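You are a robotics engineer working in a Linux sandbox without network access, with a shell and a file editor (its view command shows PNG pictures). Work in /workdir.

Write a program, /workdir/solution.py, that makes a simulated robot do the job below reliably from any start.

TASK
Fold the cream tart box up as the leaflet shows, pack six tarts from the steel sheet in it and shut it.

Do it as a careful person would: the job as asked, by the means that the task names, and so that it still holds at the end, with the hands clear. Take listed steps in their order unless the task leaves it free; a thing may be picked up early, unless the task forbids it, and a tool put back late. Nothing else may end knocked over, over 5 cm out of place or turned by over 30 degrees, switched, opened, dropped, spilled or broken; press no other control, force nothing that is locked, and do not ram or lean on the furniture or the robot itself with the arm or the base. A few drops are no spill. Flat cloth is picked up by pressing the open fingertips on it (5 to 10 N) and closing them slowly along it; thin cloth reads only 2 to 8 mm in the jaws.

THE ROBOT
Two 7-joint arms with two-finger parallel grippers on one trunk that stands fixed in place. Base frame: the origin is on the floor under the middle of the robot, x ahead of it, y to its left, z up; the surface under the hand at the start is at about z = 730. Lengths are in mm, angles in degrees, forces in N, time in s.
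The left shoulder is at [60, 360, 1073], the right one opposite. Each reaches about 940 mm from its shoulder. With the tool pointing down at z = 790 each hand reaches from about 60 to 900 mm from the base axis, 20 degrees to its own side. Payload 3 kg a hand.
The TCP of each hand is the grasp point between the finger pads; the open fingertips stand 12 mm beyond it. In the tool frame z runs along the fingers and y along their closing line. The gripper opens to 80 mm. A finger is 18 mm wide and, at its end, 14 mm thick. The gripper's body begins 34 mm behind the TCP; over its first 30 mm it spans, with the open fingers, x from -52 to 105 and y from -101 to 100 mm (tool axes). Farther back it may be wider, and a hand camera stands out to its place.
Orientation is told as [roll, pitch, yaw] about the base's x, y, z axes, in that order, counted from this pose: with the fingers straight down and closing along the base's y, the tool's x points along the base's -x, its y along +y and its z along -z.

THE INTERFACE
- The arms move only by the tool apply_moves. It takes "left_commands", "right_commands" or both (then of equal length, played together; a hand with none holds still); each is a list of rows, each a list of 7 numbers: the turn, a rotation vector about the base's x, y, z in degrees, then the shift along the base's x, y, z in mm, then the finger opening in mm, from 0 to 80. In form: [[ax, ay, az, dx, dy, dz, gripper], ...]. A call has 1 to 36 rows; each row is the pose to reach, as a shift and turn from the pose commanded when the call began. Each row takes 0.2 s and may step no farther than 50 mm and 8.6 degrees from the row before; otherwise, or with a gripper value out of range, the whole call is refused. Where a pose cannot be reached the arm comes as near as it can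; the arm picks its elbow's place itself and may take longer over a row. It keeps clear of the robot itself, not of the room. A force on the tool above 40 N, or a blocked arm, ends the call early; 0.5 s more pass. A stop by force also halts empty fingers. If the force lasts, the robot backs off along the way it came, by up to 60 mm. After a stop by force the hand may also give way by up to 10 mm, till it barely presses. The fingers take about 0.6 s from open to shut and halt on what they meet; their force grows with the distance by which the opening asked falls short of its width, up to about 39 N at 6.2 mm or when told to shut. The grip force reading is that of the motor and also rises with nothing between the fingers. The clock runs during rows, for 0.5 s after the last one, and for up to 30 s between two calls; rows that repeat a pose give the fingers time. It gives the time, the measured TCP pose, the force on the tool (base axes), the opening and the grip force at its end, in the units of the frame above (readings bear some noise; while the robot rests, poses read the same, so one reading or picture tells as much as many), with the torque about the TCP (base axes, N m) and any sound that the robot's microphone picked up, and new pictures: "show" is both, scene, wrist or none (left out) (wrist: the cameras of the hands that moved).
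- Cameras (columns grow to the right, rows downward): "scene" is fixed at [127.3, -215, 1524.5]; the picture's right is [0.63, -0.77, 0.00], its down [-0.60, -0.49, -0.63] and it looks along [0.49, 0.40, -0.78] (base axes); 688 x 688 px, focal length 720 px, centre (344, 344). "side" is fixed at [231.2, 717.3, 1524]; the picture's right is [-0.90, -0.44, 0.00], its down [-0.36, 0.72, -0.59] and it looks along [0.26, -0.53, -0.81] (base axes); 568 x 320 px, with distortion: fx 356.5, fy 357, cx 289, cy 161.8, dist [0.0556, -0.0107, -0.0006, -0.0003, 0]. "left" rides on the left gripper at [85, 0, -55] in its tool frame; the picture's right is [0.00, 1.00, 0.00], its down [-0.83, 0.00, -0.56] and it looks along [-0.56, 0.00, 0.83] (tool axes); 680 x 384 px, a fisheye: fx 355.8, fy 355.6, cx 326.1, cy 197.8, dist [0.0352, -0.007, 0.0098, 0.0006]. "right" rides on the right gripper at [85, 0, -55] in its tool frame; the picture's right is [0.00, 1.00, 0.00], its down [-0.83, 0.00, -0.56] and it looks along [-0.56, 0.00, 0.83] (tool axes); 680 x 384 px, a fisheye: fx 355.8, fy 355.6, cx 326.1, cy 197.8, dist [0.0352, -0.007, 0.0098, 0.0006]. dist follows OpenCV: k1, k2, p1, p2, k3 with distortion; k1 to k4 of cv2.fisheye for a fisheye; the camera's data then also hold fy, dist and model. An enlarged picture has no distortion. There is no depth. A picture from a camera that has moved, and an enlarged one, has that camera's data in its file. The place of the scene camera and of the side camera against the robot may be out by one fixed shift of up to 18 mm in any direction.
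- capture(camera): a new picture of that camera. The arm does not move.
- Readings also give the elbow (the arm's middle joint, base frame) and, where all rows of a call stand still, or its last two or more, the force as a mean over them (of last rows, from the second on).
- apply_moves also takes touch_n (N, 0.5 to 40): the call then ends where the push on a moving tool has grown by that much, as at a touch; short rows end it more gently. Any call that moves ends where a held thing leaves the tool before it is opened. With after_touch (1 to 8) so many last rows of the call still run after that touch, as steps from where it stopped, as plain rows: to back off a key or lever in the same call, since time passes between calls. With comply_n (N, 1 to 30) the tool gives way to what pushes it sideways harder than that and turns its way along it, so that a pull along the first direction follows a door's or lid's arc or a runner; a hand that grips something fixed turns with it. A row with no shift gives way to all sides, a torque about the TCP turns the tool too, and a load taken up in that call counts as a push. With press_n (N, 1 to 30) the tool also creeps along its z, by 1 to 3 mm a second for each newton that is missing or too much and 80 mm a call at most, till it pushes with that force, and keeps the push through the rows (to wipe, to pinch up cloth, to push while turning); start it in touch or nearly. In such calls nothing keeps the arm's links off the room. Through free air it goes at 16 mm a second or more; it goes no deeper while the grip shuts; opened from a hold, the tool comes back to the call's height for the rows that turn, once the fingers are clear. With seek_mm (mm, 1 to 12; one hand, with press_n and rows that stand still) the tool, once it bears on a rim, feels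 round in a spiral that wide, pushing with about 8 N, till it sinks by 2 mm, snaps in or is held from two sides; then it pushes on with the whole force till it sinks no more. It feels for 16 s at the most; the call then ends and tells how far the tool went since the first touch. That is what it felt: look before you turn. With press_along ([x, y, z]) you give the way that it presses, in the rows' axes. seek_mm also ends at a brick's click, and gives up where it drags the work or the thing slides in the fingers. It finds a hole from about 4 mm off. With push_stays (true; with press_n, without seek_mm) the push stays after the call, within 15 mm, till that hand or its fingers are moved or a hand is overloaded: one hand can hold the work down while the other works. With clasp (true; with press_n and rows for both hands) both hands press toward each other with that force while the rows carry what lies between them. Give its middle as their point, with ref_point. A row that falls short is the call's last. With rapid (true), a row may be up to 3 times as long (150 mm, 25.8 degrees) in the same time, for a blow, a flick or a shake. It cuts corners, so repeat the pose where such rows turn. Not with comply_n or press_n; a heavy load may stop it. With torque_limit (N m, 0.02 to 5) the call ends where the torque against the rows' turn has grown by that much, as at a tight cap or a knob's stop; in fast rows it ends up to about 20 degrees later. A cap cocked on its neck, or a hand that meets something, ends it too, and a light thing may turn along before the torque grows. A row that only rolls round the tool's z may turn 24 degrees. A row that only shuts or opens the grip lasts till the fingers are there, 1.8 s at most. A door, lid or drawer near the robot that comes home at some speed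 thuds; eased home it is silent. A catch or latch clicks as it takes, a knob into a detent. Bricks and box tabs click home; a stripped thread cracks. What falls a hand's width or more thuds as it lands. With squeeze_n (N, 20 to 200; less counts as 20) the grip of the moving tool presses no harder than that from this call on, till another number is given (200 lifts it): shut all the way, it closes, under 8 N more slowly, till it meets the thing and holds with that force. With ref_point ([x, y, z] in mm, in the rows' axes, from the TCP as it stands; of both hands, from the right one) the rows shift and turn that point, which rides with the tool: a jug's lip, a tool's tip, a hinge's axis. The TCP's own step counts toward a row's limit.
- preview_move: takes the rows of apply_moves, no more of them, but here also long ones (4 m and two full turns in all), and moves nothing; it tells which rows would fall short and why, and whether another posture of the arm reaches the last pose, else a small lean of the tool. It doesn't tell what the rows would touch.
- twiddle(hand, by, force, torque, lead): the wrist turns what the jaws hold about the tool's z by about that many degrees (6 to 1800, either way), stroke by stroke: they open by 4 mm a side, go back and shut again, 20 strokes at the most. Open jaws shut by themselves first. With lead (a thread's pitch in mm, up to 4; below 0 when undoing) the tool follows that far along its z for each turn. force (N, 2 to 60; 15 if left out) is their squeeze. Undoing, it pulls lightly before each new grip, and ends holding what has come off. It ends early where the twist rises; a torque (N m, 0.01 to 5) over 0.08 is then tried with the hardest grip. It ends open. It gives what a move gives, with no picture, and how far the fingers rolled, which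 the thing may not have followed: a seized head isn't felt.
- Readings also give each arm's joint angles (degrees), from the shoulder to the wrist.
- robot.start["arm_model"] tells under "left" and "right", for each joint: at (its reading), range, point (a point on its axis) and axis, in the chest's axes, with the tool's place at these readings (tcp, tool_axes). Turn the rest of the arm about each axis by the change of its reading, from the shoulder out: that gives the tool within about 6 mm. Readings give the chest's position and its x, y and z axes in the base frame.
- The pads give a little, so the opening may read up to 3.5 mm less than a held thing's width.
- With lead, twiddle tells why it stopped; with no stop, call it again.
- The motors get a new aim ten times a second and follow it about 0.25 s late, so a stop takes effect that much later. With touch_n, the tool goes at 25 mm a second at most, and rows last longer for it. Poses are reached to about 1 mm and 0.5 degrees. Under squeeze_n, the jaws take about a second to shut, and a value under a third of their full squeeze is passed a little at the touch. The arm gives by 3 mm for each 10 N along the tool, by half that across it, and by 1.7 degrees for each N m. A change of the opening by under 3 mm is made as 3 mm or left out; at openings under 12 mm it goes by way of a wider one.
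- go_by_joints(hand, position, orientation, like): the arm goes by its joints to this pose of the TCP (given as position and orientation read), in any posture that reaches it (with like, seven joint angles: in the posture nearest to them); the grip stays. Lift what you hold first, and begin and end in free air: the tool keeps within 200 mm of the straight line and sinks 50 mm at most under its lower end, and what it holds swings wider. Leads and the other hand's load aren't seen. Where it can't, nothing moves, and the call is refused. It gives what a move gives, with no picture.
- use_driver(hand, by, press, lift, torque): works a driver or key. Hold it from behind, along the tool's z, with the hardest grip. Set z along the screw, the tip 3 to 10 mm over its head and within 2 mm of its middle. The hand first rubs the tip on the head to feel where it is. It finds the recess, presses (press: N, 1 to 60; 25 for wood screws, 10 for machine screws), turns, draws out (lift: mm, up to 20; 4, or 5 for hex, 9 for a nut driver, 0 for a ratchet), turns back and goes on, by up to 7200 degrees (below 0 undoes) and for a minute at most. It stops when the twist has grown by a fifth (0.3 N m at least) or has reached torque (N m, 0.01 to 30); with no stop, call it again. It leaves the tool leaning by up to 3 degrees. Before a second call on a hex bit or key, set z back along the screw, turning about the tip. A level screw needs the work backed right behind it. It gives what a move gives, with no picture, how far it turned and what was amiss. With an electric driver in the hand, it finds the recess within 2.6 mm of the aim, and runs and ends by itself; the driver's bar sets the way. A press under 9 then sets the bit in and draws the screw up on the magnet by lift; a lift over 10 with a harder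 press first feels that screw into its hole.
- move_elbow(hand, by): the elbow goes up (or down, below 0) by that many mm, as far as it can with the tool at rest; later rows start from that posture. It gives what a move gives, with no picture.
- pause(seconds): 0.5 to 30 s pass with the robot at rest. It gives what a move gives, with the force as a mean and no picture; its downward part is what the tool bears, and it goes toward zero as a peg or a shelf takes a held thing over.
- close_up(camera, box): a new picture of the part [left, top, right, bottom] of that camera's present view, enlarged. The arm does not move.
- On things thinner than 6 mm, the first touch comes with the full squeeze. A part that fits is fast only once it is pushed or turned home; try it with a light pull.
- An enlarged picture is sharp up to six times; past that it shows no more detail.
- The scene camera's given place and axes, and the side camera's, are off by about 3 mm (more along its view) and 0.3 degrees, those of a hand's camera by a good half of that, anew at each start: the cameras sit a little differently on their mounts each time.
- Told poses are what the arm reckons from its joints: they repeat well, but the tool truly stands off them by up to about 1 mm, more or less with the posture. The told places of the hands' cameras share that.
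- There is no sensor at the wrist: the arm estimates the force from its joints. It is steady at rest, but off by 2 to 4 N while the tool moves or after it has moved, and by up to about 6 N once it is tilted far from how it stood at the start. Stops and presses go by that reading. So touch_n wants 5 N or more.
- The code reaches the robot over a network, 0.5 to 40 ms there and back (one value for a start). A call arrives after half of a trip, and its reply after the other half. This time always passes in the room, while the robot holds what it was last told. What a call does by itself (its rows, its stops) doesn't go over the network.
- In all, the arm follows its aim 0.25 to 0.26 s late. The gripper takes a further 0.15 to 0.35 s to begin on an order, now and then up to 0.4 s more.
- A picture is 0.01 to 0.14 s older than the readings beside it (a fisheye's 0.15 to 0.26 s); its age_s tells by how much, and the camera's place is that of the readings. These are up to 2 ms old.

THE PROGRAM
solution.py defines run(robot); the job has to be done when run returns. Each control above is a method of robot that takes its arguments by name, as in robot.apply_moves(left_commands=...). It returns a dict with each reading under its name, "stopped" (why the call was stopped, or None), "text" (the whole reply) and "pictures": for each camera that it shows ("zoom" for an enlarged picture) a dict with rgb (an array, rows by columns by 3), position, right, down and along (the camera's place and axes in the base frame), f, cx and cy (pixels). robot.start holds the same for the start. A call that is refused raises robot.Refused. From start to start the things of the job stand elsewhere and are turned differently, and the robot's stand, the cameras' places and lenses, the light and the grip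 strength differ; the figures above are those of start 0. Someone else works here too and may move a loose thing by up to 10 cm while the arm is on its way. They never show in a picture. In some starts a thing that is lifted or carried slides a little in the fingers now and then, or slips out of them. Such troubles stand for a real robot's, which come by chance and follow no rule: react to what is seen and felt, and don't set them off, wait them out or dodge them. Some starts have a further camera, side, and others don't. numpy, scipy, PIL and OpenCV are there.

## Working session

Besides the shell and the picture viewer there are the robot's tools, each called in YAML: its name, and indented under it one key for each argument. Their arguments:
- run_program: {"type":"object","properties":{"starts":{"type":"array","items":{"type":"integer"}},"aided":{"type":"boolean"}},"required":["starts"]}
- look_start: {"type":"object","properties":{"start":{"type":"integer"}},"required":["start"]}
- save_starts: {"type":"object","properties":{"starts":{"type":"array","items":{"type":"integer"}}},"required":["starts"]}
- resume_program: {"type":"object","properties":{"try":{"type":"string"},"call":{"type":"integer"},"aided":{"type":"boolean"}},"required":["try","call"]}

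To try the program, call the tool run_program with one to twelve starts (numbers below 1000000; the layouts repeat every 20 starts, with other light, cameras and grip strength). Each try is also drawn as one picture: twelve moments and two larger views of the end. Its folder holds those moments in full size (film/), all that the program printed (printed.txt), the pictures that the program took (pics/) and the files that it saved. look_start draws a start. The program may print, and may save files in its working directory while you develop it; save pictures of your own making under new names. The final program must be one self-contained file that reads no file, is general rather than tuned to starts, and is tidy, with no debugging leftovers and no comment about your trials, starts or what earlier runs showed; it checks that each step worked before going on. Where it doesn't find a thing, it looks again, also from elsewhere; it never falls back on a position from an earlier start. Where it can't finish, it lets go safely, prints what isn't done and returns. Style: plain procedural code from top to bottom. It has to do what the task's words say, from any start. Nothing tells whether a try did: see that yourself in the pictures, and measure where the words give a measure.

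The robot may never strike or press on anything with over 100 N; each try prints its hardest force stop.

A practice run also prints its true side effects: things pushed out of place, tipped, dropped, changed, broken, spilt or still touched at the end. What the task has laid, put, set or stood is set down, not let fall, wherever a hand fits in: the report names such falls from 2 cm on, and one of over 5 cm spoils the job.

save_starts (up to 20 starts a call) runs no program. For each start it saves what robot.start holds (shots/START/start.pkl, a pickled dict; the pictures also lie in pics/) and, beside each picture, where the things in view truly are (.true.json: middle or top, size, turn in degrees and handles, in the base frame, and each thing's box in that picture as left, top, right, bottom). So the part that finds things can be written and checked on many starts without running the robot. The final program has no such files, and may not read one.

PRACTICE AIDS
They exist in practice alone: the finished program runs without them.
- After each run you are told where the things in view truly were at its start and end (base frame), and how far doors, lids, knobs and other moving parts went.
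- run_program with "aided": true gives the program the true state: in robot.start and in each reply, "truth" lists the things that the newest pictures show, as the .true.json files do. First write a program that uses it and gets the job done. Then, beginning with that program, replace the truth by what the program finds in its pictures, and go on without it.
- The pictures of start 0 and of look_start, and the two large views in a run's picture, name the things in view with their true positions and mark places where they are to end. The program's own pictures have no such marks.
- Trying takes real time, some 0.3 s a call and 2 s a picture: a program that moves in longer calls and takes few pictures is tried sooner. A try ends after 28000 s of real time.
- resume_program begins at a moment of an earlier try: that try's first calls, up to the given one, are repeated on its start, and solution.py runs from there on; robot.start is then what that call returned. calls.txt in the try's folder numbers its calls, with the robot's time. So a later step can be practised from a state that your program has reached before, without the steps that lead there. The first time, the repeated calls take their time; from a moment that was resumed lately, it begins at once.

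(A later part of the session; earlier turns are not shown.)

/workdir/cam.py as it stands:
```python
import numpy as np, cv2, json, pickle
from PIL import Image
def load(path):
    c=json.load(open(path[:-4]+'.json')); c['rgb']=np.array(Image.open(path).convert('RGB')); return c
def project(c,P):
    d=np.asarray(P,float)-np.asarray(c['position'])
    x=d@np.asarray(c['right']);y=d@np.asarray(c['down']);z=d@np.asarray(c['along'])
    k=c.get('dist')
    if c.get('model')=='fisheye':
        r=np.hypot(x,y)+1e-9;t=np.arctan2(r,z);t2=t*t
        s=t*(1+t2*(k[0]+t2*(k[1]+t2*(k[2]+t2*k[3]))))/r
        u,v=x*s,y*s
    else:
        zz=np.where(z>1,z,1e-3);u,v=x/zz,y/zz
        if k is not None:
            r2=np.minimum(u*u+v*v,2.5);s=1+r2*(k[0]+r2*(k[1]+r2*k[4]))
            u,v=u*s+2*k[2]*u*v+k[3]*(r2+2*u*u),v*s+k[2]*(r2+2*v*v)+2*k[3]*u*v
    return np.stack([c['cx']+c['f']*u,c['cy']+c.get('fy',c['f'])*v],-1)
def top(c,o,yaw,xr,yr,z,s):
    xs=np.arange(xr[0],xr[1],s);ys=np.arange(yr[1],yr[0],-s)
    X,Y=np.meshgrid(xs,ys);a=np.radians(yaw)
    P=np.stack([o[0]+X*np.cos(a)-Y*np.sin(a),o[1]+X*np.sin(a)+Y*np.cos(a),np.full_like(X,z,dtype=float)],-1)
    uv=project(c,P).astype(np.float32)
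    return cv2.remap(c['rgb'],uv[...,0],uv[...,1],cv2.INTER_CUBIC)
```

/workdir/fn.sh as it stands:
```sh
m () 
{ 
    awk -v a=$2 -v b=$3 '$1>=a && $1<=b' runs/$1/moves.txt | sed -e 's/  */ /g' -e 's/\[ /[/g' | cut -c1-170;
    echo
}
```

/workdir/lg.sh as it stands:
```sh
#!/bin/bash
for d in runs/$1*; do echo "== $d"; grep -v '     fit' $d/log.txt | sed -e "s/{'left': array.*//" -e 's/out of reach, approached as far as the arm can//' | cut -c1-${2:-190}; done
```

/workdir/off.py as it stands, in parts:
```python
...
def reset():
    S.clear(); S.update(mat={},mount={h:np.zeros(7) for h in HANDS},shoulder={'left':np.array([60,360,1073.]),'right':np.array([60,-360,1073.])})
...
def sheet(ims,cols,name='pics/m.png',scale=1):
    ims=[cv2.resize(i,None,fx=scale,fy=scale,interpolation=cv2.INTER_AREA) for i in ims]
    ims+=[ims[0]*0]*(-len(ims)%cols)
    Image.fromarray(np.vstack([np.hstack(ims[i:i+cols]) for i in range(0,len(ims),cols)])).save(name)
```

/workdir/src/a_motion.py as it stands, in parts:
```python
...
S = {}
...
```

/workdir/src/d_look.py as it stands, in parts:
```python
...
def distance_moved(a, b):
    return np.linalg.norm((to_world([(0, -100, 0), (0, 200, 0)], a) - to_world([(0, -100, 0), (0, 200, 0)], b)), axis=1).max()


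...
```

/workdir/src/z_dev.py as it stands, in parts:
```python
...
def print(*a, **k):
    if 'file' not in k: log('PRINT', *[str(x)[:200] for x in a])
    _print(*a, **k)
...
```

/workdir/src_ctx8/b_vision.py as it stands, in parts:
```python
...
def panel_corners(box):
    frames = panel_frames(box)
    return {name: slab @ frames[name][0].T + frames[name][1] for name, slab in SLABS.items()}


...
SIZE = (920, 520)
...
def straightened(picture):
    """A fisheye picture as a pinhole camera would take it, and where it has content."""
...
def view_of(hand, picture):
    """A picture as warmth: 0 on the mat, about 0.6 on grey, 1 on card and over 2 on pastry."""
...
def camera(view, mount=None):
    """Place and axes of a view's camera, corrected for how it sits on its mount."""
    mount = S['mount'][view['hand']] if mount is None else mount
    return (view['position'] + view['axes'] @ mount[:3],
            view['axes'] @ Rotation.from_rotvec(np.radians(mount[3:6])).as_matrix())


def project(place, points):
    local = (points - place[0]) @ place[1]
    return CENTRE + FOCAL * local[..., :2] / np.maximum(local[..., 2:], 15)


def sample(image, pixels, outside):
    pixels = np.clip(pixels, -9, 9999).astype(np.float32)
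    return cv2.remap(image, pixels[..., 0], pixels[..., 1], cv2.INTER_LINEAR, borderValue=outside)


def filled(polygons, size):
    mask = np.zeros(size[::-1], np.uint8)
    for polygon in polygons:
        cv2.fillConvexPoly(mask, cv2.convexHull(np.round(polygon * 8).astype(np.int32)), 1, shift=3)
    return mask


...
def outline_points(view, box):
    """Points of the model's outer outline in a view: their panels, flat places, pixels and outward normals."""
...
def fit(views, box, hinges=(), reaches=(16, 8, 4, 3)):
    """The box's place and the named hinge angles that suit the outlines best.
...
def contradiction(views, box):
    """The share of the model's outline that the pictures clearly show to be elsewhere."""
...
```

run_program:
  starts: [26,33,20,25]
  aided: true

```text
start 26: the program ran to its end; ended at 337 s after 158 calls; force stops 0; side effects: none; picture: runs/076_start26/film.png
truly, at the start (base frame, mm): cream tart box middle [495.0, 252.0, 731.0], turned 2.0 degrees; tart middle [569.0, -103.0, 744.0], turned -48.0 degrees; cream tart box inside top [495.0, 253.0, 733.0], turned 2.0 degrees; tart middle [506.0, -19.0, 744.0], turned 27.0 degrees; tart middle [579.0, -29.0, 744.0], turned -23.0 degrees; tart middle [651.0, -39.0, 744.0], turned -73.0 degrees; tart middle [496.0, -93.0, 744.0], turned 2.0 degrees; tart middle [641.0, -113.0, 744.0], turned -98.0 degrees; steel sheet middle [574.0, -66.0, 734.0], turned 82.0 degrees; cream tart box right side middle [609.0, 256.0, 731.0], turned to 0.0 degrees (shut 90.0, open 0.0); cream tart box front wall middle [498.0, 152.0, 731.0], turned to -0.0 degrees (shut 90.0, open 0.0); cream tart box back wall middle [491.0, 351.0, 731.0], turned to -0.0 degrees (shut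 90.0, open 0.0); cream tart box right front ear middle [612.0, 154.0, 731.0], turned to -0.0 degrees (shut 90.0, open 0.0); cream tart box wall top middle [499.0, 126.0, 731.0], turned to -0.0 degrees (shut 90.0, open 0.0); cream tart box right back ear middle [605.0, 354.0, 731.0], turned to 0.0 degrees (shut 90.0, open 0.0); cream tart box inner wall middle [500.0, 101.0, 731.0], turned to 0.0 degrees (shut 90.0, open 0.0)
truly, at the end (base frame, mm): cream tart box middle [506.0, 258.0, 732.0], turned 26.0 degrees; tart middle [569.0, -103.0, 744.0], turned -48.0 degrees; cream tart box inside top [505.0, 260.0, 733.0], turned 26.0 degrees; tart middle [506.0, -19.0, 744.0], turned 27.0 degrees; tart middle [579.0, -29.0, 744.0], turned -23.0 degrees; tart middle [651.0, -39.0, 744.0], turned -73.0 degrees; tart middle [496.0, -93.0, 744.0], turned 2.0 degrees; tart middle [641.0, -113.0, 744.0], turned -98.0 degrees; cream tart box left front ear middle [476.0, 160.0, 760.0], turned to 84.2 degrees (shut 90.0, open 0.0); cream tart box left side middle [419.0, 216.0, 753.0], turned to 75.8 degrees (shut 90.0, open 0.0); cream tart box right back ear middle [537.0, 358.0, 758.0], turned to 82.8 degrees (shut 90.0, open 0.0); cream tart box left back ear middle [408.0, 296.0, 759.0], turned to 82.9 degrees (shut 90.0, open 0.0); cream tart box right lid wing middle [515.0, 480.0, 732.0], turned to 0.4 degrees (shut 90.0, open 0.0); cream tart box lid middle [422.0, 432.0, 731.0], turned to 0.0 degrees (shut 90.0, open 0.0); cream tart box front wall middle [549.0, 169.0, 732.0], turned to 0.0 degrees (shut 90.0, open 0.0); cream tart box wall top middle [560.0, 145.0, 732.0], turned to -0.0 degrees (shut 90.0, open 0.0)
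truly, parts that move: cream tart box right side turns from 90 (shut) to 0 (open) degrees: 0 at the start, 0 to 135.4 on the way, 78.7 at the end; cream tart box front wall turns from 90 (shut) to 0 (open) degrees: -0 at the start, -0 to 0.1 on the way, 0 at the end; cream tart box back wall turns from 90 (shut) to 0 (open) degrees: -0 at the start, -0.1 to 0.1 on the way, -0 at the end; cream tart box right front ear turns from 90 (shut) to 0 (open) degrees: -0 at the start, -2.1 to 0.1 on the way, -1.3 at the end; cream tart box wall top turns from 90 (shut) to 0 (open) degrees: -0 at the start, -0.1 to 0.1 on the way, -0 at the end; cream tart box right back ear turns from 90 (shut) to 0 (open) degrees: 0 at the start, -2.1 to 141 on the way, 82.8 at the end; cream tart box inner wall turns from 90 (shut) to 0 (open) degrees: 0 at the start, 0 to 0.1 on the way, 0.1 at the end; cream tart box lid turns from 90 (shut) to 0 (open) degrees: 0 at the start, 0 to 0.1 on the way, 0 at the end
Trouble: the box has moved
Trouble: the box has moved
Trouble: the box has moved
Trouble: the box has moved
Trouble: the box has moved
Not done: the left front ear is not folded in

start 33: the program ran to its end; ended at 300 s after 142 calls; force stops 0; side effects: none; picture: runs/076_start33/film.png
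truly, at the start (base frame, mm): cream tart box middle [538.0, 154.0, 731.0], turned 34.0 degrees; tart middle [364.0, -165.0, 744.0], turned 94.0 degrees; cream tart box inside top [537.0, 155.0, 733.0], turned 34.0 degrees; tart middle [432.0, -192.0, 744.0], turned 144.0 degrees; tart middle [391.0, -96.0, 744.0], turned 69.0 degrees; tart middle [500.0, -218.0, 744.0], turned -166.0 degrees; tart middle [527.0, -149.0, 744.0], turned 169.0 degrees; tart middle [459.0, -123.0, 744.0], turned 119.0 degrees; cream tart box right side middle [632.0, 218.0, 731.0], turned to 0.0 degrees (shut 90.0, open 0.0); basket middle [455.0, -425.0, 748.0], turned -90.0 degrees; cream tart box right back ear middle [576.0, 299.0, 731.0], turned to 0.0 degrees (shut 90.0, open 0.0); cream tart box right front ear middle [690.0, 134.0, 731.0], turned to -0.0 degrees (shut 90.0, open 0.0); steel sheet middle [446.0, -157.0, 734.0], turned -111.0 degrees; cream tart box back wall middle [482.0, 236.0, 731.0], turned to -0.0 degrees (shut 90.0, open 0.0); cream tart box front wall middle [594.0, 72.0, 731.0], turned to -0.0 degrees (shut 90.0, open 0.0); cream tart box wall top middle [609.0, 50.0, 731.0], turned to -0.0 degrees (shut 90.0, open 0.0)
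truly, at the end (base frame, mm): cream tart box middle [466.0, 159.0, 732.0], turned 29.0 degrees; tart middle [364.0, -165.0, 744.0], turned 94.0 degrees; cream tart box inside top [465.0, 160.0, 733.0], turned 29.0 degrees; tart middle [432.0, -192.0, 744.0], turned 144.0 degrees; tart middle [391.0, -96.0, 744.0], turned 69.0 degrees; tart middle [500.0, -218.0, 744.0], turned -166.0 degrees; tart middle [527.0, -149.0, 744.0], turned 169.0 degrees; tart middle [459.0, -123.0, 744.0], turned 119.0 degrees; cream tart box left front ear middle [430.0, 22.0, 753.0], turned to -0.8 degrees (shut 90.0, open 0.0); cream tart box left side middle [381.0, 111.0, 753.0], turned to 75.2 degrees (shut 90.0, open 0.0); cream tart box right back ear middle [491.0, 260.0, 758.0], turned to 82.5 degrees (shut 90.0, open 0.0); cream tart box left back ear middle [365.0, 190.0, 760.0], turned to 83.4 degrees (shut 90.0, open 0.0); cream tart box right lid wing middle [461.0, 381.0, 732.0], turned to 0.4 degrees (shut 90.0, open 0.0); cream tart box lid middle [372.0, 327.0, 732.0], turned to 0.0 degrees (shut 90.0, open 0.0); cream tart box front wall middle [514.0, 72.0, 732.0], turned to 0.0 degrees (shut 90.0, open 0.0); cream tart box wall top middle [527.0, 49.0, 732.0], turned to -0.0 degrees (shut 90.0, open 0.0)
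truly, parts that move: cream tart box right side turns from 90 (shut) to 0 (open) degrees: 0 at the start, 0 to 137.4 on the way, 78.8 at the end; cream tart box right back ear turns from 90 (shut) to 0 (open) degrees: 0 at the start, -6.1 to 140.4 on the way, 82.5 at the end; cream tart box right front ear turns from 90 (shut) to 0 (open) degrees: -0 at the start, -6.1 to -0 on the way, -0.7 at the end; cream tart box back wall turns from 90 (shut) to 0 (open) degrees: -0 at the start, -0.1 to 0.1 on the way, 0 at the end; cream tart box front wall turns from 90 (shut) to 0 (open) degrees: -0 at the start, -0 to -0 on the way, 0 at the end; cream tart box wall top turns from 90 (shut) to 0 (open) degrees: -0 at the start, -0 to 0.1 on the way, -0 at the end; cream tart box right lid wing turns from 90 (shut) to 0 (open) degrees: 0 at the start, 0 to 0.4 on the way, 0.4 at the end; cream tart box lid flap turns from 90 (shut) to 0 (open) degrees: 0 at the start, 0 to 0.1 on the way, 0.1 at the end
Trouble: the box has moved
Trouble: the box has moved
Trouble: the box has moved
Trouble: the box has moved
Trouble: the box has moved
Not done: the right front ear is not folded in

start 20: the program ran to its end; ended at 384 s after 175 calls; force stops 1, the hardest at 40 N; side effects: none; picture: runs/076_start20/film.png
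truly, at the start (base frame, mm): cream tart box middle [540.0, 284.0, 731.0], turned -22.0 degrees; tart middle [479.0, 15.0, 744.0], turned 94.0 degrees; cream tart box inside top [540.0, 286.0, 733.0], turned -22.0 degrees; tart middle [557.0, -53.0, 744.0], turned 169.0 degrees; tart middle [484.0, -59.0, 744.0], turned 119.0 degrees; tart middle [630.0, -48.0, 744.0], turned -141.0 degrees; tart middle [624.0, 26.0, 744.0], turned -166.0 degrees; tart middle [552.0, 21.0, 744.0], turned 144.0 degrees; cream tart box back wall middle [577.0, 376.0, 731.0], turned to -0.0 degrees (shut 90.0, open 0.0); cream tart box lid middle [613.0, 463.0, 731.0], turned to 0.0 degrees (shut 90.0, open 0.0); cream tart box left back ear middle [472.0, 419.0, 731.0], turned to 0.0 degrees (shut 90.0, open 0.0); cream tart box left lid wing middle [518.0, 505.0, 731.0], turned to 0.0 degrees (shut 90.0, open 0.0); cream tart box right back ear middle [683.0, 332.0, 731.0], turned to 0.0 degrees (shut 90.0, open 0.0); cream tart box right lid wing middle [710.0, 426.0, 731.0], turned to 0.0 degrees (shut 90.0, open 0.0); basket middle [605.0, -275.0, 748.0], turned -90.0 degrees; cream tart box left side middle [434.0, 327.0, 731.0], turned to 0.0 degrees (shut 90.0, open 0.0)
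truly, at the end (base frame, mm): cream tart box middle [520.0, 279.0, 732.0], turned 35.0 degrees; tart middle [479.0, 15.0, 744.0], turned 94.0 degrees; cream tart box inside top [519.0, 280.0, 733.0], turned 35.0 degrees; tart middle [557.0, -53.0, 744.0], turned 169.0 degrees; tart middle [484.0, -59.0, 744.0], turned 119.0 degrees; tart middle [630.0, -48.0, 744.0], turned -141.0 degrees; tart middle [624.0, 26.0, 744.0], turned -166.0 degrees; tart middle [552.0, 21.0, 744.0], turned 144.0 degrees; cream tart box left side middle [440.0, 223.0, 753.0], turned to 73.6 degrees (shut 90.0, open 0.0); cream tart box left front ear middle [498.0, 139.0, 753.0], turned to -0.9 degrees (shut 90.0, open 0.0); cream tart box right back ear middle [541.0, 415.0, 754.0], turned to -1.1 degrees (shut 90.0, open 0.0); cream tart box left back ear middle [416.0, 298.0, 760.0], turned to 84.6 degrees (shut 90.0, open 0.0); cream tart box right lid wing middle [492.0, 499.0, 732.0], turned to 0.4 degrees (shut 90.0, open 0.0); cream tart box lid middle [408.0, 437.0, 731.0], turned to 0.1 degrees (shut 90.0, open 0.0); cream tart box front wall middle [577.0, 198.0, 732.0], turned to 0.0 degrees (shut 90.0, open 0.0); cream tart box back wall middle [462.0, 360.0, 732.0], turned to -0.1 degrees (shut 90.0, open 0.0)
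truly, parts that move: cream tart box back wall turns from 90 (shut) to 0 (open) degrees: -0 at the start, -0.1 to 0.1 on the way, -0.1 at the end; cream tart box lid turns from 90 (shut) to 0 (open) degrees: 0 at the start, 0 to 0.1 on the way, 0.1 at the end; cream tart box left back ear turns from 90 (shut) to 0 (open) degrees: 0 at the start, -4 to 143.5 on the way, 84.6 at the end; cream tart box left lid wing turns from 90 (shut) to 0 (open) degrees: 0 at the start, 0 to 0.2 on the way, 0.1 at the end; cream tart box right back ear turns from 90 (shut) to 0 (open) degrees: 0 at the start, -2.8 to 0.1 on the way, -1.1 at the end; cream tart box right lid wing turns from 90 (shut) to 0 (open) degrees: 0 at the start, 0 to 0.4 on the way, 0.4 at the end; cream tart box left side turns from 90 (shut) to 0 (open) degrees: 0 at the start, -0.1 to 136.4 on the way, 73.6 at the end; cream tart box left front ear turns from 90 (shut) to 0 (open) degrees: -0 at the start, -4 to -0 on the way, -0.9 at the end
Trouble: stopped in row 6 (right hand): the force on the tool passed its limit at 40 N (the readings are from after the stop); the commanded pose is now the measured one
Not done: the box cannot be made out

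start 25: the program ran to its end; ended at 296 s after 139 calls; force stops 2, the hardest at 40 N; side effects: none; picture: runs/076_start25/film.png
truly, at the start (base frame, mm): cream tart box middle [411.0, 174.0, 731.0], turned -2.0 degrees; tart middle [553.0, -94.0, 744.0], turned -74.0 degrees; cream tart box inside top [412.0, 176.0, 733.0], turned -2.0 degrees; tart middle [409.0, -72.0, 744.0], turned 26.0 degrees; tart middle [397.0, -145.0, 744.0], turned 1.0 degrees; tart middle [470.0, -156.0, 744.0], turned -49.0 degrees; tart middle [481.0, -83.0, 744.0], turned -24.0 degrees; tart middle [542.0, -167.0, 744.0], turned -99.0 degrees; cream tart box right side middle [526.0, 171.0, 731.0], turned to 0.0 degrees (shut 90.0, open 0.0); cream tart box right back ear middle [528.0, 270.0, 731.0], turned to 0.0 degrees (shut 90.0, open 0.0); cream tart box right front ear middle [522.0, 69.0, 731.0], turned to -0.0 degrees (shut 90.0, open 0.0); leaflet middle [703.0, 292.0, 863.0], turned -96.0 degrees; cream tart box back wall middle [414.0, 274.0, 731.0], turned to -0.0 degrees (shut 90.0, open 0.0); cream tart box front wall middle [409.0, 75.0, 731.0], turned to -0.0 degrees (shut 90.0, open 0.0); cream tart box wall top middle [408.0, 49.0, 731.0], turned to -0.0 degrees (shut 90.0, open 0.0); basket middle [455.0, -375.0, 748.0], turned -90.0 degrees
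truly, at the end (base frame, mm): cream tart box middle [389.0, 254.0, 732.0], turned 16.0 degrees; tart middle [553.0, -94.0, 744.0], turned -74.0 degrees; cream tart box inside top [388.0, 255.0, 733.0], turned 16.0 degrees; tart middle [409.0, -72.0, 744.0], turned 26.0 degrees; tart middle [397.0, -145.0, 744.0], turned 1.0 degrees; tart middle [470.0, -156.0, 744.0], turned -49.0 degrees; tart middle [481.0, -83.0, 744.0], turned -24.0 degrees; tart middle [542.0, -167.0, 744.0], turned -99.0 degrees; cream tart box left front ear middle [325.0, 129.0, 754.0], turned to -0.4 degrees (shut 90.0, open 0.0); cream tart box left side middle [297.0, 227.0, 754.0], turned to 79.6 degrees (shut 90.0, open 0.0); cream tart box right back ear middle [452.0, 375.0, 754.0], turned to -0.7 degrees (shut 90.0, open 0.0); cream tart box front wall middle [417.0, 158.0, 732.0], turned to 0.0 degrees (shut 90.0, open 0.0); cream tart box lid middle [335.0, 439.0, 731.0], turned to 0.0 degrees (shut 90.0, open 0.0); cream tart box right lid wing middle [434.0, 471.0, 732.0], turned to 0.1 degrees (shut 90.0, open 0.0); cream tart box wall top middle [424.0, 133.0, 732.0], turned to 0.0 degrees (shut 90.0, open 0.0); cream tart box right front ear middle [508.0, 182.0, 754.0], turned to -0.8 degrees (shut 90.0, open 0.0)
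truly, parts that move: cream tart box right side turns from 90 (shut) to 0 (open) degrees: 0 at the start, 0 to 138.1 on the way, 82.3 at the end; cream tart box right back ear turns from 90 (shut) to 0 (open) degrees: 0 at the start, -7.6 to 0.1 on the way, -0.7 at the end; cream tart box right front ear turns from 90 (shut) to 0 (open) degrees: -0 at the start, -7.6 to 0.2 on the way, -0.8 at the end; cream tart box back wall turns from 90 (shut) to 0 (open) degrees: -0 at the start, -0 to 0.4 on the way, -0 at the end; cream tart box front wall turns from 90 (shut) to 0 (open) degrees: -0 at the start, -0 to 0.1 on the way, 0 at the end; cream tart box wall top turns from 90 (shut) to 0 (open) degrees: -0 at the start, -0 to -0 on the way, 0 at the end; cream tart box right lid wing turns from 90 (shut) to 0 (open) degrees: 0 at the start, 0 to 0.1 on the way, 0.1 at the end; cream tart box lid flap turns from 90 (shut) to 0 (open) degrees: 0 at the start, 0 to 0 on the way, -0 at the end
Trouble: stopped in row 16 (right hand): the force on the tool passed its limit at 40 N (the readings are from after the stop); the commanded pose is now the measured one
Trouble: stopped in row 13 (left hand): the force on the tool passed its limit at 40 N (the readings are from after the stop); the commanded pose is now the measured one
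Trouble: a hand fell short of its aim
Trouble: a hand fell short of its aim
Trouble: a hand fell short of its aim
Trouble: stopped in row 14 (left hand): the arm was blocked (arm near the other arm); the commanded pose is now the measured one
Trouble: a hand fell short of its aim
Not done: the right back ear is not folded in
```

```bash
cd /workdir; ./lg.sh 076 170; grep -B1 -A0 "box has moved" runs/076_start26/log.txt | head -4;  grep -B1 -A0 "box has moved" runs/076_start33/log.txt | head -4; tail -6 runs/076_start20/log.txt
```

```text
== runs/076_start20
   0     0 STEP 0 survey 
   9    13   survey (540.5 283.1 -22.4)  TRUE (540 284 -22 t0)  edge 390.0 wall 832.0 leaflet [748. 196.   2.] [554.9 -16.6] [147.2  77. ] 
   9    13 STEP 1 do_flap right side
   9    13   slide to [553. 284.  29.]
  15    23    !! stopped in row 6 (right hand): the force on the tool passed its limit at 40 N (the readings are from after the stop); the commanded pose is now the me []
  15    24 PRINT Trouble: stopped in row 6 (right hand): the force on the tool passed its limit at 40 N (the readings are from after the stop); the commanded pose is now 
  19    32   located moved 7.1 (541.8 284.7 -20.2) rs=-1 | TRUE (541 286 -20 t0) 
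  19    32   slide to [553. 284.  29.]
  31    56   located moved 59.9 (552.0 281.3 11.3) rs=-1 | TRUE (551 283 11 t0) 
  31    56   slide to [553. 281.  29.]
  41    72   located moved 13.9 (551.1 281.3 24.6) rs=-1 | TRUE (550 283 25 t0) 
  41    72   room 16 15
  65   140   located moved 0.6 (554.4 282.1 24.6) rs=80 | TRUE (553 283 25 t0) rbe=-1 rs=81 rfe=-1
  65   140 STEP 2 do_flap left side
  65   140   carry to [532. 290.  31.]
  76   157   located moved 1.9 (532.3 288.5 30.6) rs=80 | TRUE (531 290 31 t0) rbe=-1 rs=81 rfe=-1
  76   157   room 19 19
 100   227   located moved 2.4 (531.7 290.4 31.3) rs=80 ls=80 | TRUE (531 292 31 t0) rbe=-1 lbe=-1 rs=81 rfe=-1 lfe=-1 ls=81
 100   227 STEP 3 do_ear right back ear
 100   227   carry to [520. 278.  35.]
 111   244   located moved 0.7 (520.0 278.1 34.8) rs=81 ls=79 | TRUE (519 280 35 t0) rbe=-1 lbe=-1 rs=81 rfe=-1 lfe=-1 ls=81
 111   244   room 21 21
 129   288   located moved 0.8 (520.2 277.8 35.0) rs=81 ls=79 | TRUE (519 279 35 t0) rbe=85 lbe=-1 rs=77 rfe=-1 lfe=-1 ls=81
 129   288   room 21 21
 147   329   located moved 0.8 (520.8 277.5 35.0) rs=81 ls=79 | TRUE (519 279 35 t0) rbe=85 lbe=-1 rs=75 rfe=-1 lfe=-1 ls=81
 147   329   room 21 21
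 175   384 PRINT Not done: the box cannot be made out
== runs/076_start25
   0     0 STEP 0 survey 
  11    15   survey (411.3 174.0 -1.6)  TRUE (411 174 -2 t0)  edge 238.0 wall 732.0 leaflet [608. 304.  -6.] [ 475.  -118.4] [ 75.2 145.5] 
  11    15 STEP 1 do_flap right side
  11    15   slide to [422. 398.  32.]
  17    26    !! stopped in row 16 (right hand): the force on the tool passed its limit at 40 N (the readings are from after the stop); the commanded pose is now the m []
  17    29 PRINT Trouble: stopped in row 16 (right hand): the force on the tool passed its limit at 40 N (the readings are from after the stop); the commanded pose is now
  25    40   located moved 99.3 (415.4 265.5 13.9)  | TRUE (416 266 14 t0) 
  25    40   slide to [422. 398.  32.]
  31    48    !! stopped in row 13 (left hand): the force on the tool passed its limit at 40 N (the readings are from after the stop); the commanded pose is now the me []
  31    51 PRINT Trouble: stopped in row 13 (left hand): the force on the tool passed its limit at 40 N (the readings are from after the stop); the commanded pose is now 
  39    61   located moved 68.8 (413.7 326.2 24.7)  | TRUE (414 327 25 t0) 
  39    61   slide to [422. 398.  32.]
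  49    76   located moved 5.7 (423.9 393.0 31.4)  | TRUE (424 394 31 t0) 
  49    76   room 14 14
  72   140   located moved 1.3 (426.6 394.5 31.7) rs=79 | TRUE (427 395 32 t0) rs=80
  72   140 STEP 2 do_flap left side
  72   140   room 5 5
  96   215   located moved 1.1 (424.6 395.3 32.0) rs=79 ls=82 | TRUE (425 396 32 t0) ls=82 lbe=-1 lfe=-1 rs=80
  96   215 STEP 3 do_ear right back ear
  96   215   carry to [389. 254.  16.]
 107   238   located moved 2.1 (388.9 252.8 16.4) rs=79 ls=82 | TRUE (389 254 16 t0) ls=82 lbe=-1 lfe=-1 rs=80
 107   238   room -8 -8
 108   238    !!  ['right hand : row 13 (row 13: the arm would meet the other arm; short by 9.0 mm and 4.0 degrees)']
 108   242 PRINT Trouble: a hand fell short of its aim
 113   249   located moved 0.2 (388.9 252.8 16.3) rs=79 ls=82 | TRUE (389 254 16 t0) ls=82 lbe=-1 lfe=-1 rs=80
 113   249   room -8 -8
 114   249    !!  ['right hand : row 13 (row 13: the arm would meet the other arm; short by 9.0 mm and 4.0 degrees)']
 114   253 PRINT Trouble: a hand fell short of its aim
 119   260   located moved 0.2 (389.0 252.7 16.3) rs=79 ls=82 | TRUE (389 254 16 t0) ls=82 lbe=-1 lfe=-1 rs=80
 119   260   room -8 -8
 120   260    !!  ['right hand : row 13 (row 13: the arm would meet the other arm; short by 9.0 mm and 4.0 degrees)']
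 120   265 PRINT Trouble: a hand fell short of its aim
 125   272   located moved 0.5 (388.8 252.7 16.4) rs=79 ls=82 | TRUE (389 254 16 t0) ls=82 lbe=-1 lfe=-1 rs=80
 125   272   room -8 -8
 126   272    !! stopped in row 14 (left hand): the arm was blocked (arm near the other arm); the commanded pose is now the measured one []
 126   276 PRINT Trouble: stopped in row 14 (left hand): the arm was blocked (arm near the other arm); the commanded pose is now the measured one
 131   283   located moved 0.7 (389.1 253.1 16.3) rs=79 ls=82 | TRUE (389 254 16 t0) ls=82 lbe=-1 lfe=-1 rs=80
 131   283   room -8 -8
 132   283    !!  ['right hand : row 13 (row 13: the arm would meet the other arm; short by 7.0 mm and 3.0 degrees)']
 132   287 PRINT Trouble: a hand fell short of its aim
 137   294   located moved 0.5 (388.9 252.7 16.3) rs=79 ls=82 | TRUE (389 254 16 t0) ls=82 lbe=-1 lfe=-1 rs=80
 138   296 PRINT Not done: the right back ear is not folded in
== runs/076_start26
   0     0 STEP 0 survey 
  10    14   survey (494.7 251.5 2.1)  TRUE (495 252 2 t0)  edge 338.0 wall 780.0 leaflet [752. 228.  -2.] [573.3 -65.5] [ 73.9 146.5] 
  10    14 STEP 1 do_flap right side
  10    14   slide to [501. 251.  28.]
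  20    32   located moved 12.3 (501.4 253.3 24.9)  | TRUE (501 253 25 t0) 
  20    32   room 19 15
  44   101   located moved 1.1 (504.1 254.2 25.0) rs=80 | TRUE (504 254 25 t0) rbe=-1 rfe=-1 rs=81
  44   101 STEP 2 do_flap left side
  44   101   room 24 15
  68   172   located moved 2.3 (503.0 256.2 25.7) rs=80 ls=80 | TRUE (503 256 26 t0) ls=80 lfe=-1 lbe=-1 rbe=-1 rfe=-1 rs=81
  68   172 STEP 3 do_ear right back ear
  68   172   room 25 17
  86   216   located moved 0.6 (503.6 256.1 25.7) rs=80 ls=80 rbe=82 | TRUE (503 256 26 t0) ls=80 lfe=-1 lbe=-1 rbe=83 rfe=-1 rs=77
  86   216 STEP 4 do_ear left back ear
  86   216   room 37 17
 101   251   located moved 3.1 (505.8 257.6 25.9) rs=80 ls=80 rbe=82 lbe=82 | TRUE (504 257 26 t0) ls=78 lfe=-1 lbe=83 rbe=83 rfe=-1 rs=77
 101   251 STEP 5 do_ear right front ear
 101   251   room 26 17
 116   282   located moved 1.6 (506.7 258.2 25.8) rs=80 ls=80 rbe=82 lbe=82 rfe=82 | TRUE (506 258 26 t0) ls=78 lfe=-1 lbe=83 rbe=83 rfe=84 rs=76
 116   282 STEP 6 do_ear left front ear
 116   282   carry to [405. 233.  20.]
 120   288 PRINT Trouble: the box has moved
 125   294   located moved 0.6 (507.0 257.8 25.9) rs=80 ls=80 rbe=82 lbe=82 rfe=82 | TRUE (506 258 26 t0) ls=79 lfe=-1 lbe=83 rbe=83 rfe=84 rs=76
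 125   294   carry to [405. 233.  20.]
 129   299 PRINT Trouble: the box has moved
 133   304   located moved 0.9 (506.6 258.2 25.6) rs=80 ls=80 rbe=82 lbe=82 rfe=82 | TRUE (506 258 26 t0) ls=79 lfe=-1 lbe=83 rbe=83 rfe=84 rs=76
 133   304   carry to [405. 233.  20.]
 137   310 PRINT Trouble: the box has moved
 141   314   located moved 0.5 (506.7 258.3 25.8) rs=80 ls=80 rbe=82 lbe=82 rfe=82 | TRUE (506 258 26 t0) ls=79 lfe=-1 lbe=83 rbe=83 rfe=84 rs=76
 141   314   carry to [405. 233.  20.]
 145   320 PRINT Trouble: the box has moved
 149   325   located moved 0.2 (506.6 258.4 25.8) rs=80 ls=80 rbe=82 lbe=82 rfe=82 | TRUE (506 258 26 t0) ls=79 lfe=-1 lbe=83 rbe=83 rfe=84 rs=76
 149   325   carry to [405. 233.  20.]
 153   330 PRINT Trouble: the box has moved
 157   335   located moved 0.1 (506.7 258.3 25.8) rs=80 ls=80 rbe=82 lbe=82 rfe=82 | TRUE (506 258 26 t0) ls=79 lfe=-1 lbe=83 rbe=83 rfe=84 rs=76
 158   337 PRINT Not done: the left front ear is not folded in
== runs/076_start33
   0     0 STEP 0 survey 
   9    12   survey (537.4 152.6 34.4)  TRUE (538 154 34 t0)  edge 238.0 wall 680.0 leaflet [720.  32.   2.] [ 444.5 -157.6] [ 73.5 145.3] 
   9    12 STEP 1 do_flap right side
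   9    12   slide to [455. 155.  28.]
  19    30   located moved 8.3 (462.3 155.0 28.7)  | TRUE (463 156 29 t0) 
  19    30   room 37 21
  43   100   located moved 3.1 (464.8 154.6 29.0) rs=80 | TRUE (466 157 29 t0) rfe=-1 rs=80 rbe=-1
  43   100 STEP 2 do_flap left side
  43   100   room 41 22
  67   167   located moved 1.8 (463.7 156.6 29.1) rs=80 ls=80 | TRUE (465 158 29 t0) ls=82 lbe=-1 lfe=-1 rfe=-1 rs=80 rbe=-1
  67   167 STEP 3 do_ear right back ear
  67   167   room 8 8
  85   209   located moved 0.3 (463.6 156.3 29.0) rs=80 ls=80 rbe=82 | TRUE (465 158 29 t0) ls=82 lbe=-1 lfe=-1 rfe=-1 rs=75 rbe=83
  85   209 STEP 4 do_ear left back ear
  85   209   room 42 22
 100   242   located moved 2.5 (465.4 157.7 29.2) rs=80 ls=80 rbe=82 lbe=82 | TRUE (466 159 29 t0) ls=79 lbe=82 lfe=-1 rfe=-1 rs=75 rbe=83
 100   242 STEP 5 do_ear right front ear
 100   242   carry to [410. 188.  28.]
 105   249 PRINT Trouble: the box has moved
 109   254   located moved 0.3 (465.6 158.0 29.2) rs=80 ls=80 rbe=82 lbe=82 | TRUE (466 159 29 t0) ls=79 lbe=82 lfe=-1 rfe=-1 rs=75 rbe=83
 109   254   carry to [410. 188.  28.]
 113   260 PRINT Trouble: the box has moved
 117   265   located moved 0.3 (465.5 157.8 29.3) rs=80 ls=80 rbe=82 lbe=82 | TRUE (466 159 29 t0) ls=79 lbe=82 lfe=-1 rfe=-1 rs=75 rbe=83
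 117   265   carry to [410. 188.  28.]
 121   271 PRINT Trouble: the box has moved
 125   276   located moved 0.5 (465.4 158.2 29.2) rs=80 ls=80 rbe=82 lbe=82 | TRUE (466 159 29 t0) ls=79 lbe=82 lfe=-1 rfe=-1 rs=75 rbe=83
 125   276   carry to [410. 188.  28.]
 129   282 PRINT Trouble: the box has moved
 133   287   located moved 0.3 (465.4 158.0 29.2) rs=80 ls=80 rbe=82 lbe=82 | TRUE (466 159 29 t0) ls=79 lbe=82 lfe=-1 rfe=-1 rs=75 rbe=83
 133   287   carry to [410. 188.  28.]
 137   293 PRINT Trouble: the box has moved
 141   298   located moved 0.3 (465.6 158.0 29.3) rs=80 ls=80 rbe=82 lbe=82 | TRUE (466 159 29 t0) ls=79 lbe=82 lfe=-1 rfe=-1 rs=75 rbe=83
 142   300 PRINT Not done: the right front ear is not folded in
 116   282   carry to [405. 233.  20.]
 120   288 PRINT Trouble: the box has moved
--
 125   294   carry to [405. 233.  20.]
 100   242   carry to [410. 188.  28.]
 105   249 PRINT Trouble: the box has moved
--
 109   254   carry to [410. 188.  28.]
 152   341      fit (520.2 278.6 35.0)  n 370 spread 0.14 contra 0.02
 165   373      fit (520.2 277.7 35.0)  n 194 spread 0.26 contra 0.16
 168   376      fit (520.5 277.6 34.9)  n 191 spread 0.27 contra 0.15
 171   378      fit (520.8 277.3 35.0)  n 194 spread 0.27 contra 0.15
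 174   381      fit (520.8 277.6 35.0)  n 194 spread 0.26 contra 0.15
 175   384 PRINT Not done: the box cannot be made out
```

```bash
cd /workdir; . fn.sh; m 076_start20 10 17; m 076_start25 12 19; m 076_start25 26 33; sed -n 15,16p runs/076_start20/calls.txt | cut -c1-300; ls runs/076_start20/pics | tail -30 | tr '\n' ' '
```

```text
10 19.5 go L* [-19.7 99.7 73. ] F [1.7 0.1 -1.6] g0.0/26.7 sw -2 ey 359 | R* [-20.3 -150.2 72.6] F [0.7 -1.1 1.2] g0.0/27.3 sw 1 ey -158 | 
13 21.2 slide L* [-19.7 100.1 7.5] F [0.4 1.4 -1.9] g0.0/26.8 sw -3 ey 363 | R* [-19.8 -149.7 7.1] F [0.2 -0.3 1.1] g0.0/28.3 sw 1 ey -137 | 
14 22.6 slide L* [-20.2 100.2 3.5] F [-1.5 -0.7 3.3] g0.0/27.0 sw -3 ey 363 | R* [-19.8 -149.4 3.5] F [-1.3 -2.3 8.2] g0.0/28.3 sw 1 ey -136 | 
15 24.1 slide L* [-24.1 100.8 3.5] F [0.6 -0.4 -0.1] g0.0/26.5 sw -4 ey 360 | R* [-2.4 -148.5 3.3] F [-0.6 -1.2 1.1] g9.9/0.4 sw 1 ey -142 | 
16 27.6 let_go L* [-24.4 100.9 99.6] F [1.3 -0.1 -3.2] g0.0/26.6 sw -2 ey 361 | R* [-2.8 -148.5 100.1] F [0.6 0.9 -1.6] g28.1/0.1 sw 1 ey -169 | 
17 32.3 go L* [-54.8 184.7 279.9] F [1.1 0.1 -4.2] g80.2/0.1 sw 0 ey 378 | R* [47.8 -64. 280.3] F [-0.3 0.9 -0.5] g80.2/0.1 sw 6 ey -172 | 

12 22.9 go L* [39.8 99.9 73. ] F [-0.5 1.7 0.3] g0.0/32.7 sw -12 ey 299 | R* [-118.3 -103.5 72.3] F [-1.6 1.1 0.1] g0.0/32.7 sw 10 ey -218 | 
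15 24.5 slide L* [40.1 99.2 6.7] F [-0.5 1.6 -1. ] g0.0/33.5 sw -21 ey 278 | R* [-117.4 -103. 7.7] F [-0.1 0.1 -0.2] g0.0/33.0 sw 14 ey -179 | 
16 25.9 slide L* [40.4 99.4 3.5] F [-2.6 1.8 7.2] g0.0/34.0 sw -22 ey 279 | R* [-117.3 -102.7 3.4] F [-2.3 0.7 3.8] g0.0/33.0 sw 15 ey -176 | 
17 29.4 slide L* [1.9 204.8 3.3] F [-0.2 2. 0. ] g0.0/32.6 sw -22 ey 345 | R* [-81.5 -37.4 3.5] F [-2.1 -0.3 0.5] g0.3/0.0 sw 16 ey -163 | 
18 32.3 let_go L* [2.7 204.7 99.8] F [-0.5 2.1 -1.8] g0.0/33.3 sw 1 ey 367 | R* [-81.2 -37.5 99.5] F [-2.1 0.9 -2.3] g0.0/0.2 sw 11 ey -205 | 
19 36.5 go L* [-4.3 198.4 280. ] F [-0.4 1.9 -1.7] g80.0/0.0 sw 4 ey 383 | R* [2.3 -70.9 279.8] F [-2.3 -0.1 -2.2] g79.7/0.1 sw 4 ey -272 | 

26 45.1 go L* [117.6 100.7 73.2] F [0.5 1.3 -0.2] g0.0/28.6 sw -11 ey 338 | R* [-117.7 -103.2 72.7] F [-1.7 0.8 0.5] g0.0/31.0 sw 0 ey -168 | 
29 46.7 slide L* [118.7 99.3 6.2] F [-0.2 1.5 -0.3] g0.0/29.4 sw -17 ey 337 | R* [-117.8 -102.9 7.3] F [-0.7 1. 0.6] g0.0/31.1 sw -0 ey -137 | 
30 48.1 slide L* [118.8 99.5 3.4] F [-2.8 2. 6.7] g0.0/29.4 sw -17 ey 338 | R* [-117.8 -103. 3.5] F [-3. -0.8 7.3] g0.0/30.8 sw -0 ey -135 | 
31 51.1 slide L* [104. 184.7 3.6] F [-0.7 0.5 0.3] g0.0/29.1 sw -21 ey 373 | R* [-83.7 -62.7 3.7] F [-0.7 1.8 1. ] g0.0/31.2 sw 2 ey -122 | 
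32 54.2 let_go L* [104.3 184.7 99.4] F [-0.7 1.6 -1.1] g0.0/0.1 sw -7 ey 370 | R* [-84. -63. 100.1] F [-3.2 1. -1.3] g0.0/31.4 sw 2 ey -160 | 
33 57.7 go L* [37.2 193.4 279.3] F [-0.7 1.4 -1.6] g80.0/0.1 sw 8 ey 380 | R* [-27.5 -68.7 279.7] F [-0.7 1.1 -1.1] g79.4/0.1 sw 3 ey -211 | 

15 24.1 s apply_moves
16 27.6 s apply_moves
155_right.json 155_right.png 160_left.json 160_left.png 161_right.json 161_right.png 175_left.json 175_left.png 176_right.json 176_right.png 180_left.json 180_left.png 181_right.json 181_right.png 195_left.json 195_left.png 196_right.json 196_right.png 198_left.json 198_left.png 199_right.json 199_right.png 201_left.json 201_left.png 202_right.json 202_right.png 204_left.json 204_left.png 205_right.json 205_right.png 
```

```bash
cd /workdir; cat off.py; cat t8.py; ls runs/076_start20/pics | tr '\n' ' '| sed 's/[0-9]*_[a-z]*.json//g' | cut -c1-900
```

```text
import glob,json,time,sys,os
import numpy as np
from PIL import Image
from cam import load
np.set_printoptions(precision=2,suppress=True,linewidth=220)
for f in sorted(glob.glob('/workdir/src/[a-g]_*.py')): exec(compile(open(f).read(),f,'exec'))
def reset():
    S.clear(); S.update(mat={},mount={h:np.zeros(7) for h in HANDS},shoulder={'left':np.array([60,360,1073.]),'right':np.array([60,-360,1073.])})
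def views_in(d):
    out=[]
    for f in sorted(glob.glob(d+'/pics/*.png'),key=lambda f:int(os.path.basename(f).split('_')[0])):
        h=os.path.basename(f)[:-4].split('_')[1]
        if h in HANDS:
            c=load(f); v=view_of(h,c); v['file']=f; v['pic']=c; out.append(v)
    return out
def draw(v,box,reach=4):
    im=straightened(v['pic'])[0].astype(np.uint8).copy()
    for p in outline_points(v,box)[2]: cv2.circle(im,tuple(int(round(x)) for x in p),1,(255,0,0),-1)
    for p in edge_matches(v,box,reach)[2]: cv2.circle(im,tuple(int(round(x)) for x in p),1,(0,255,0),-1)
    return im
def sheet(ims,cols,name='pics/m.png',scale=1):
    ims=[cv2.resize(i,None,fx=scale,fy=scale,interpolation=cv2.INTER_AREA) for i in ims]
    ims+=[ims[0]*0]*(-len(ims)%cols)
    Image.fromarray(np.vstack([np.hstack(ims[i:i+cols]) for i in range(0,len(ims),cols)])).save(name)
exec(open('off.py').read())
reset(); d='runs/070_start26'; st=[json.loads(l) for l in open(d+'/state.jsonl')][-1]['S']
S.update(st); S['mount']={h:np.array(v) for h,v in st['mount'].items()}
V=views_in(d)[-2:]
box={**S['box'],'x':412.8,'y':227.0,'yaw':16.6}
ims=[]
for v in V:
    im=straightened(v['pic'])[0].astype(np.uint8).copy()
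    _,_,spots,normals=outline_points(v,box)
    inner,outer=sample(v['warmth'],spots[:,None]+normals[:,None]*[[-4],[4]],0.6).T
    for p,i,o in zip(spots,inner,outer):
        c=(255,0,0) if i<0.3 else (255,0,255) if 0.95<o<1.5 else (0,255,0) if i>0.8 and o<0.3 else (255,255,0)
        cv2.circle(im,tuple(int(round(x)) for x in p),2,c,-1)
    ims.append(im[20:500,130:790])
sheet(ims,2)
 000_left.png  000_right.png  000_scene.png  000_side.png  002_left.png  003_right.png  006_left.png  007_right.png  009_left.png  010_right.png  013_left.png  014_right.png  021_left.png  022_right.png  025_left.png  026_right.png  036_left.png  037_right.png  040_left.png  041_right.png  048_left.png  049_right.png  055_left.png  056_right.png  080_left.png  081_right.png  085_left.png  086_right.png  093_left.png  094_right.png  099_left.png  100_right.png  122_left.png  123_right.png  126_left.png  127_right.png  134_left.png  135_right.png  140_left.png  141_right.png  154_left.png  155_right.png  160_left.png  161_right.png  175_left.png  176_right.png  180_left.png  181_right.png  195_left.png  196_right.png  198_left.png  199_right.png  201_left.png  202_right.png  204_left.png  205_right.png 
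```

```bash
cd /workdir; cat >> off.py <<'EOF'
def state(d,step=-1):
    reset(); L=[json.loads(l) for l in open(d+'/state.jsonl')]
    st=(L[-1] if step<0 else [l for l in L if l['step']==step][0])['S']
    S.update(st); S['mount']={h:np.array(v) for h,v in st['mount'].items()}
def pics(d,nums):
    out=[]
    for n in nums:
        f=glob.glob(d+'/pics/%03d_*.png'%n)[0]; h=os.path.basename(f)[:-4].split('_')[1]
        c=load(f); v=view_of(h,c); v['file']=f; v['pic']=c; out.append(v)
    return out
def last(d,k=2):
    return pics(d,sorted(int(os.path.basename(f)[:3]) for f in glob.glob(d+'/pics/*.png'))[-k:])
def verdict(v,box):
    im=straightened(v['pic'])[0].astype(np.uint8).copy()
    _,_,spots,normals=outline_points(v,box)
    if len(spots):
      inner,outer=sample(v['warmth'],spots[:,None]+normals[:,None]*[[-4],[4]],0.6).T
      for p,i,o in zip(spots,inner,outer):
        c=(255,0,0) if i<0.3 else (255,0,255) if 0.95<o<1.5 else (0,255,0) if i>0.8 and o<0.3 else (255,255,0)
        cv2.circle(im,tuple(int(round(x)) for x in p),2,c,-1)
    return im[20:500,110:810]
EOF
cat > t8.py <<'EOF'
exec(open('off.py').read())
d='runs/076_start20'; state(d)
V=pics(d,[160,161]); box={**S['box'],'x':520.2,'y':277.8,'yaw':35.0}
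worth=[v['card']-2.0*v['mat'] for v in V]
for a in (82,40,20,0):
    c=panel_corners({**box,'right back ear':a}).values()
    print(a,[(filled([project(camera(v),x) for x in c],SIZE)*w).sum() for v,w in zip(V,worth)], contradiction(V,{**box,'right back ear':a}))
ims=[verdict(v,{**box,'right back ear':82}) for v in V]
d='runs/076_start26'; state(d); n=sorted(int(os.path.basename(f)[:3]) for f in glob.glob(d+'/pics/*.png'))[-4:-2]
V=pics(d,n); r=fit(V,S['box']); print(r[1:],distance_moved(r[0],S['box']),contradiction(V,S['box']),contradiction(V,r[0]))
ims+=[verdict(v,S['box']) for v in V]
sheet(ims,2)
EOF
python3 t8.py
```

```text
82 [np.float64(199678.0), np.float64(120730.0)] 0.02696629213483146
40 [np.float64(200040.0), np.float64(120730.0)] 0.02702702702702703
20 [np.float64(200220.0), np.float64(120730.0)] 0.02702702702702703
0 [np.float64(200234.0), np.float64(120737.0)] 0.02696629213483146
(144, 0.2550780107265516) 5.847010557026743 0.3168724279835391 0.0
```

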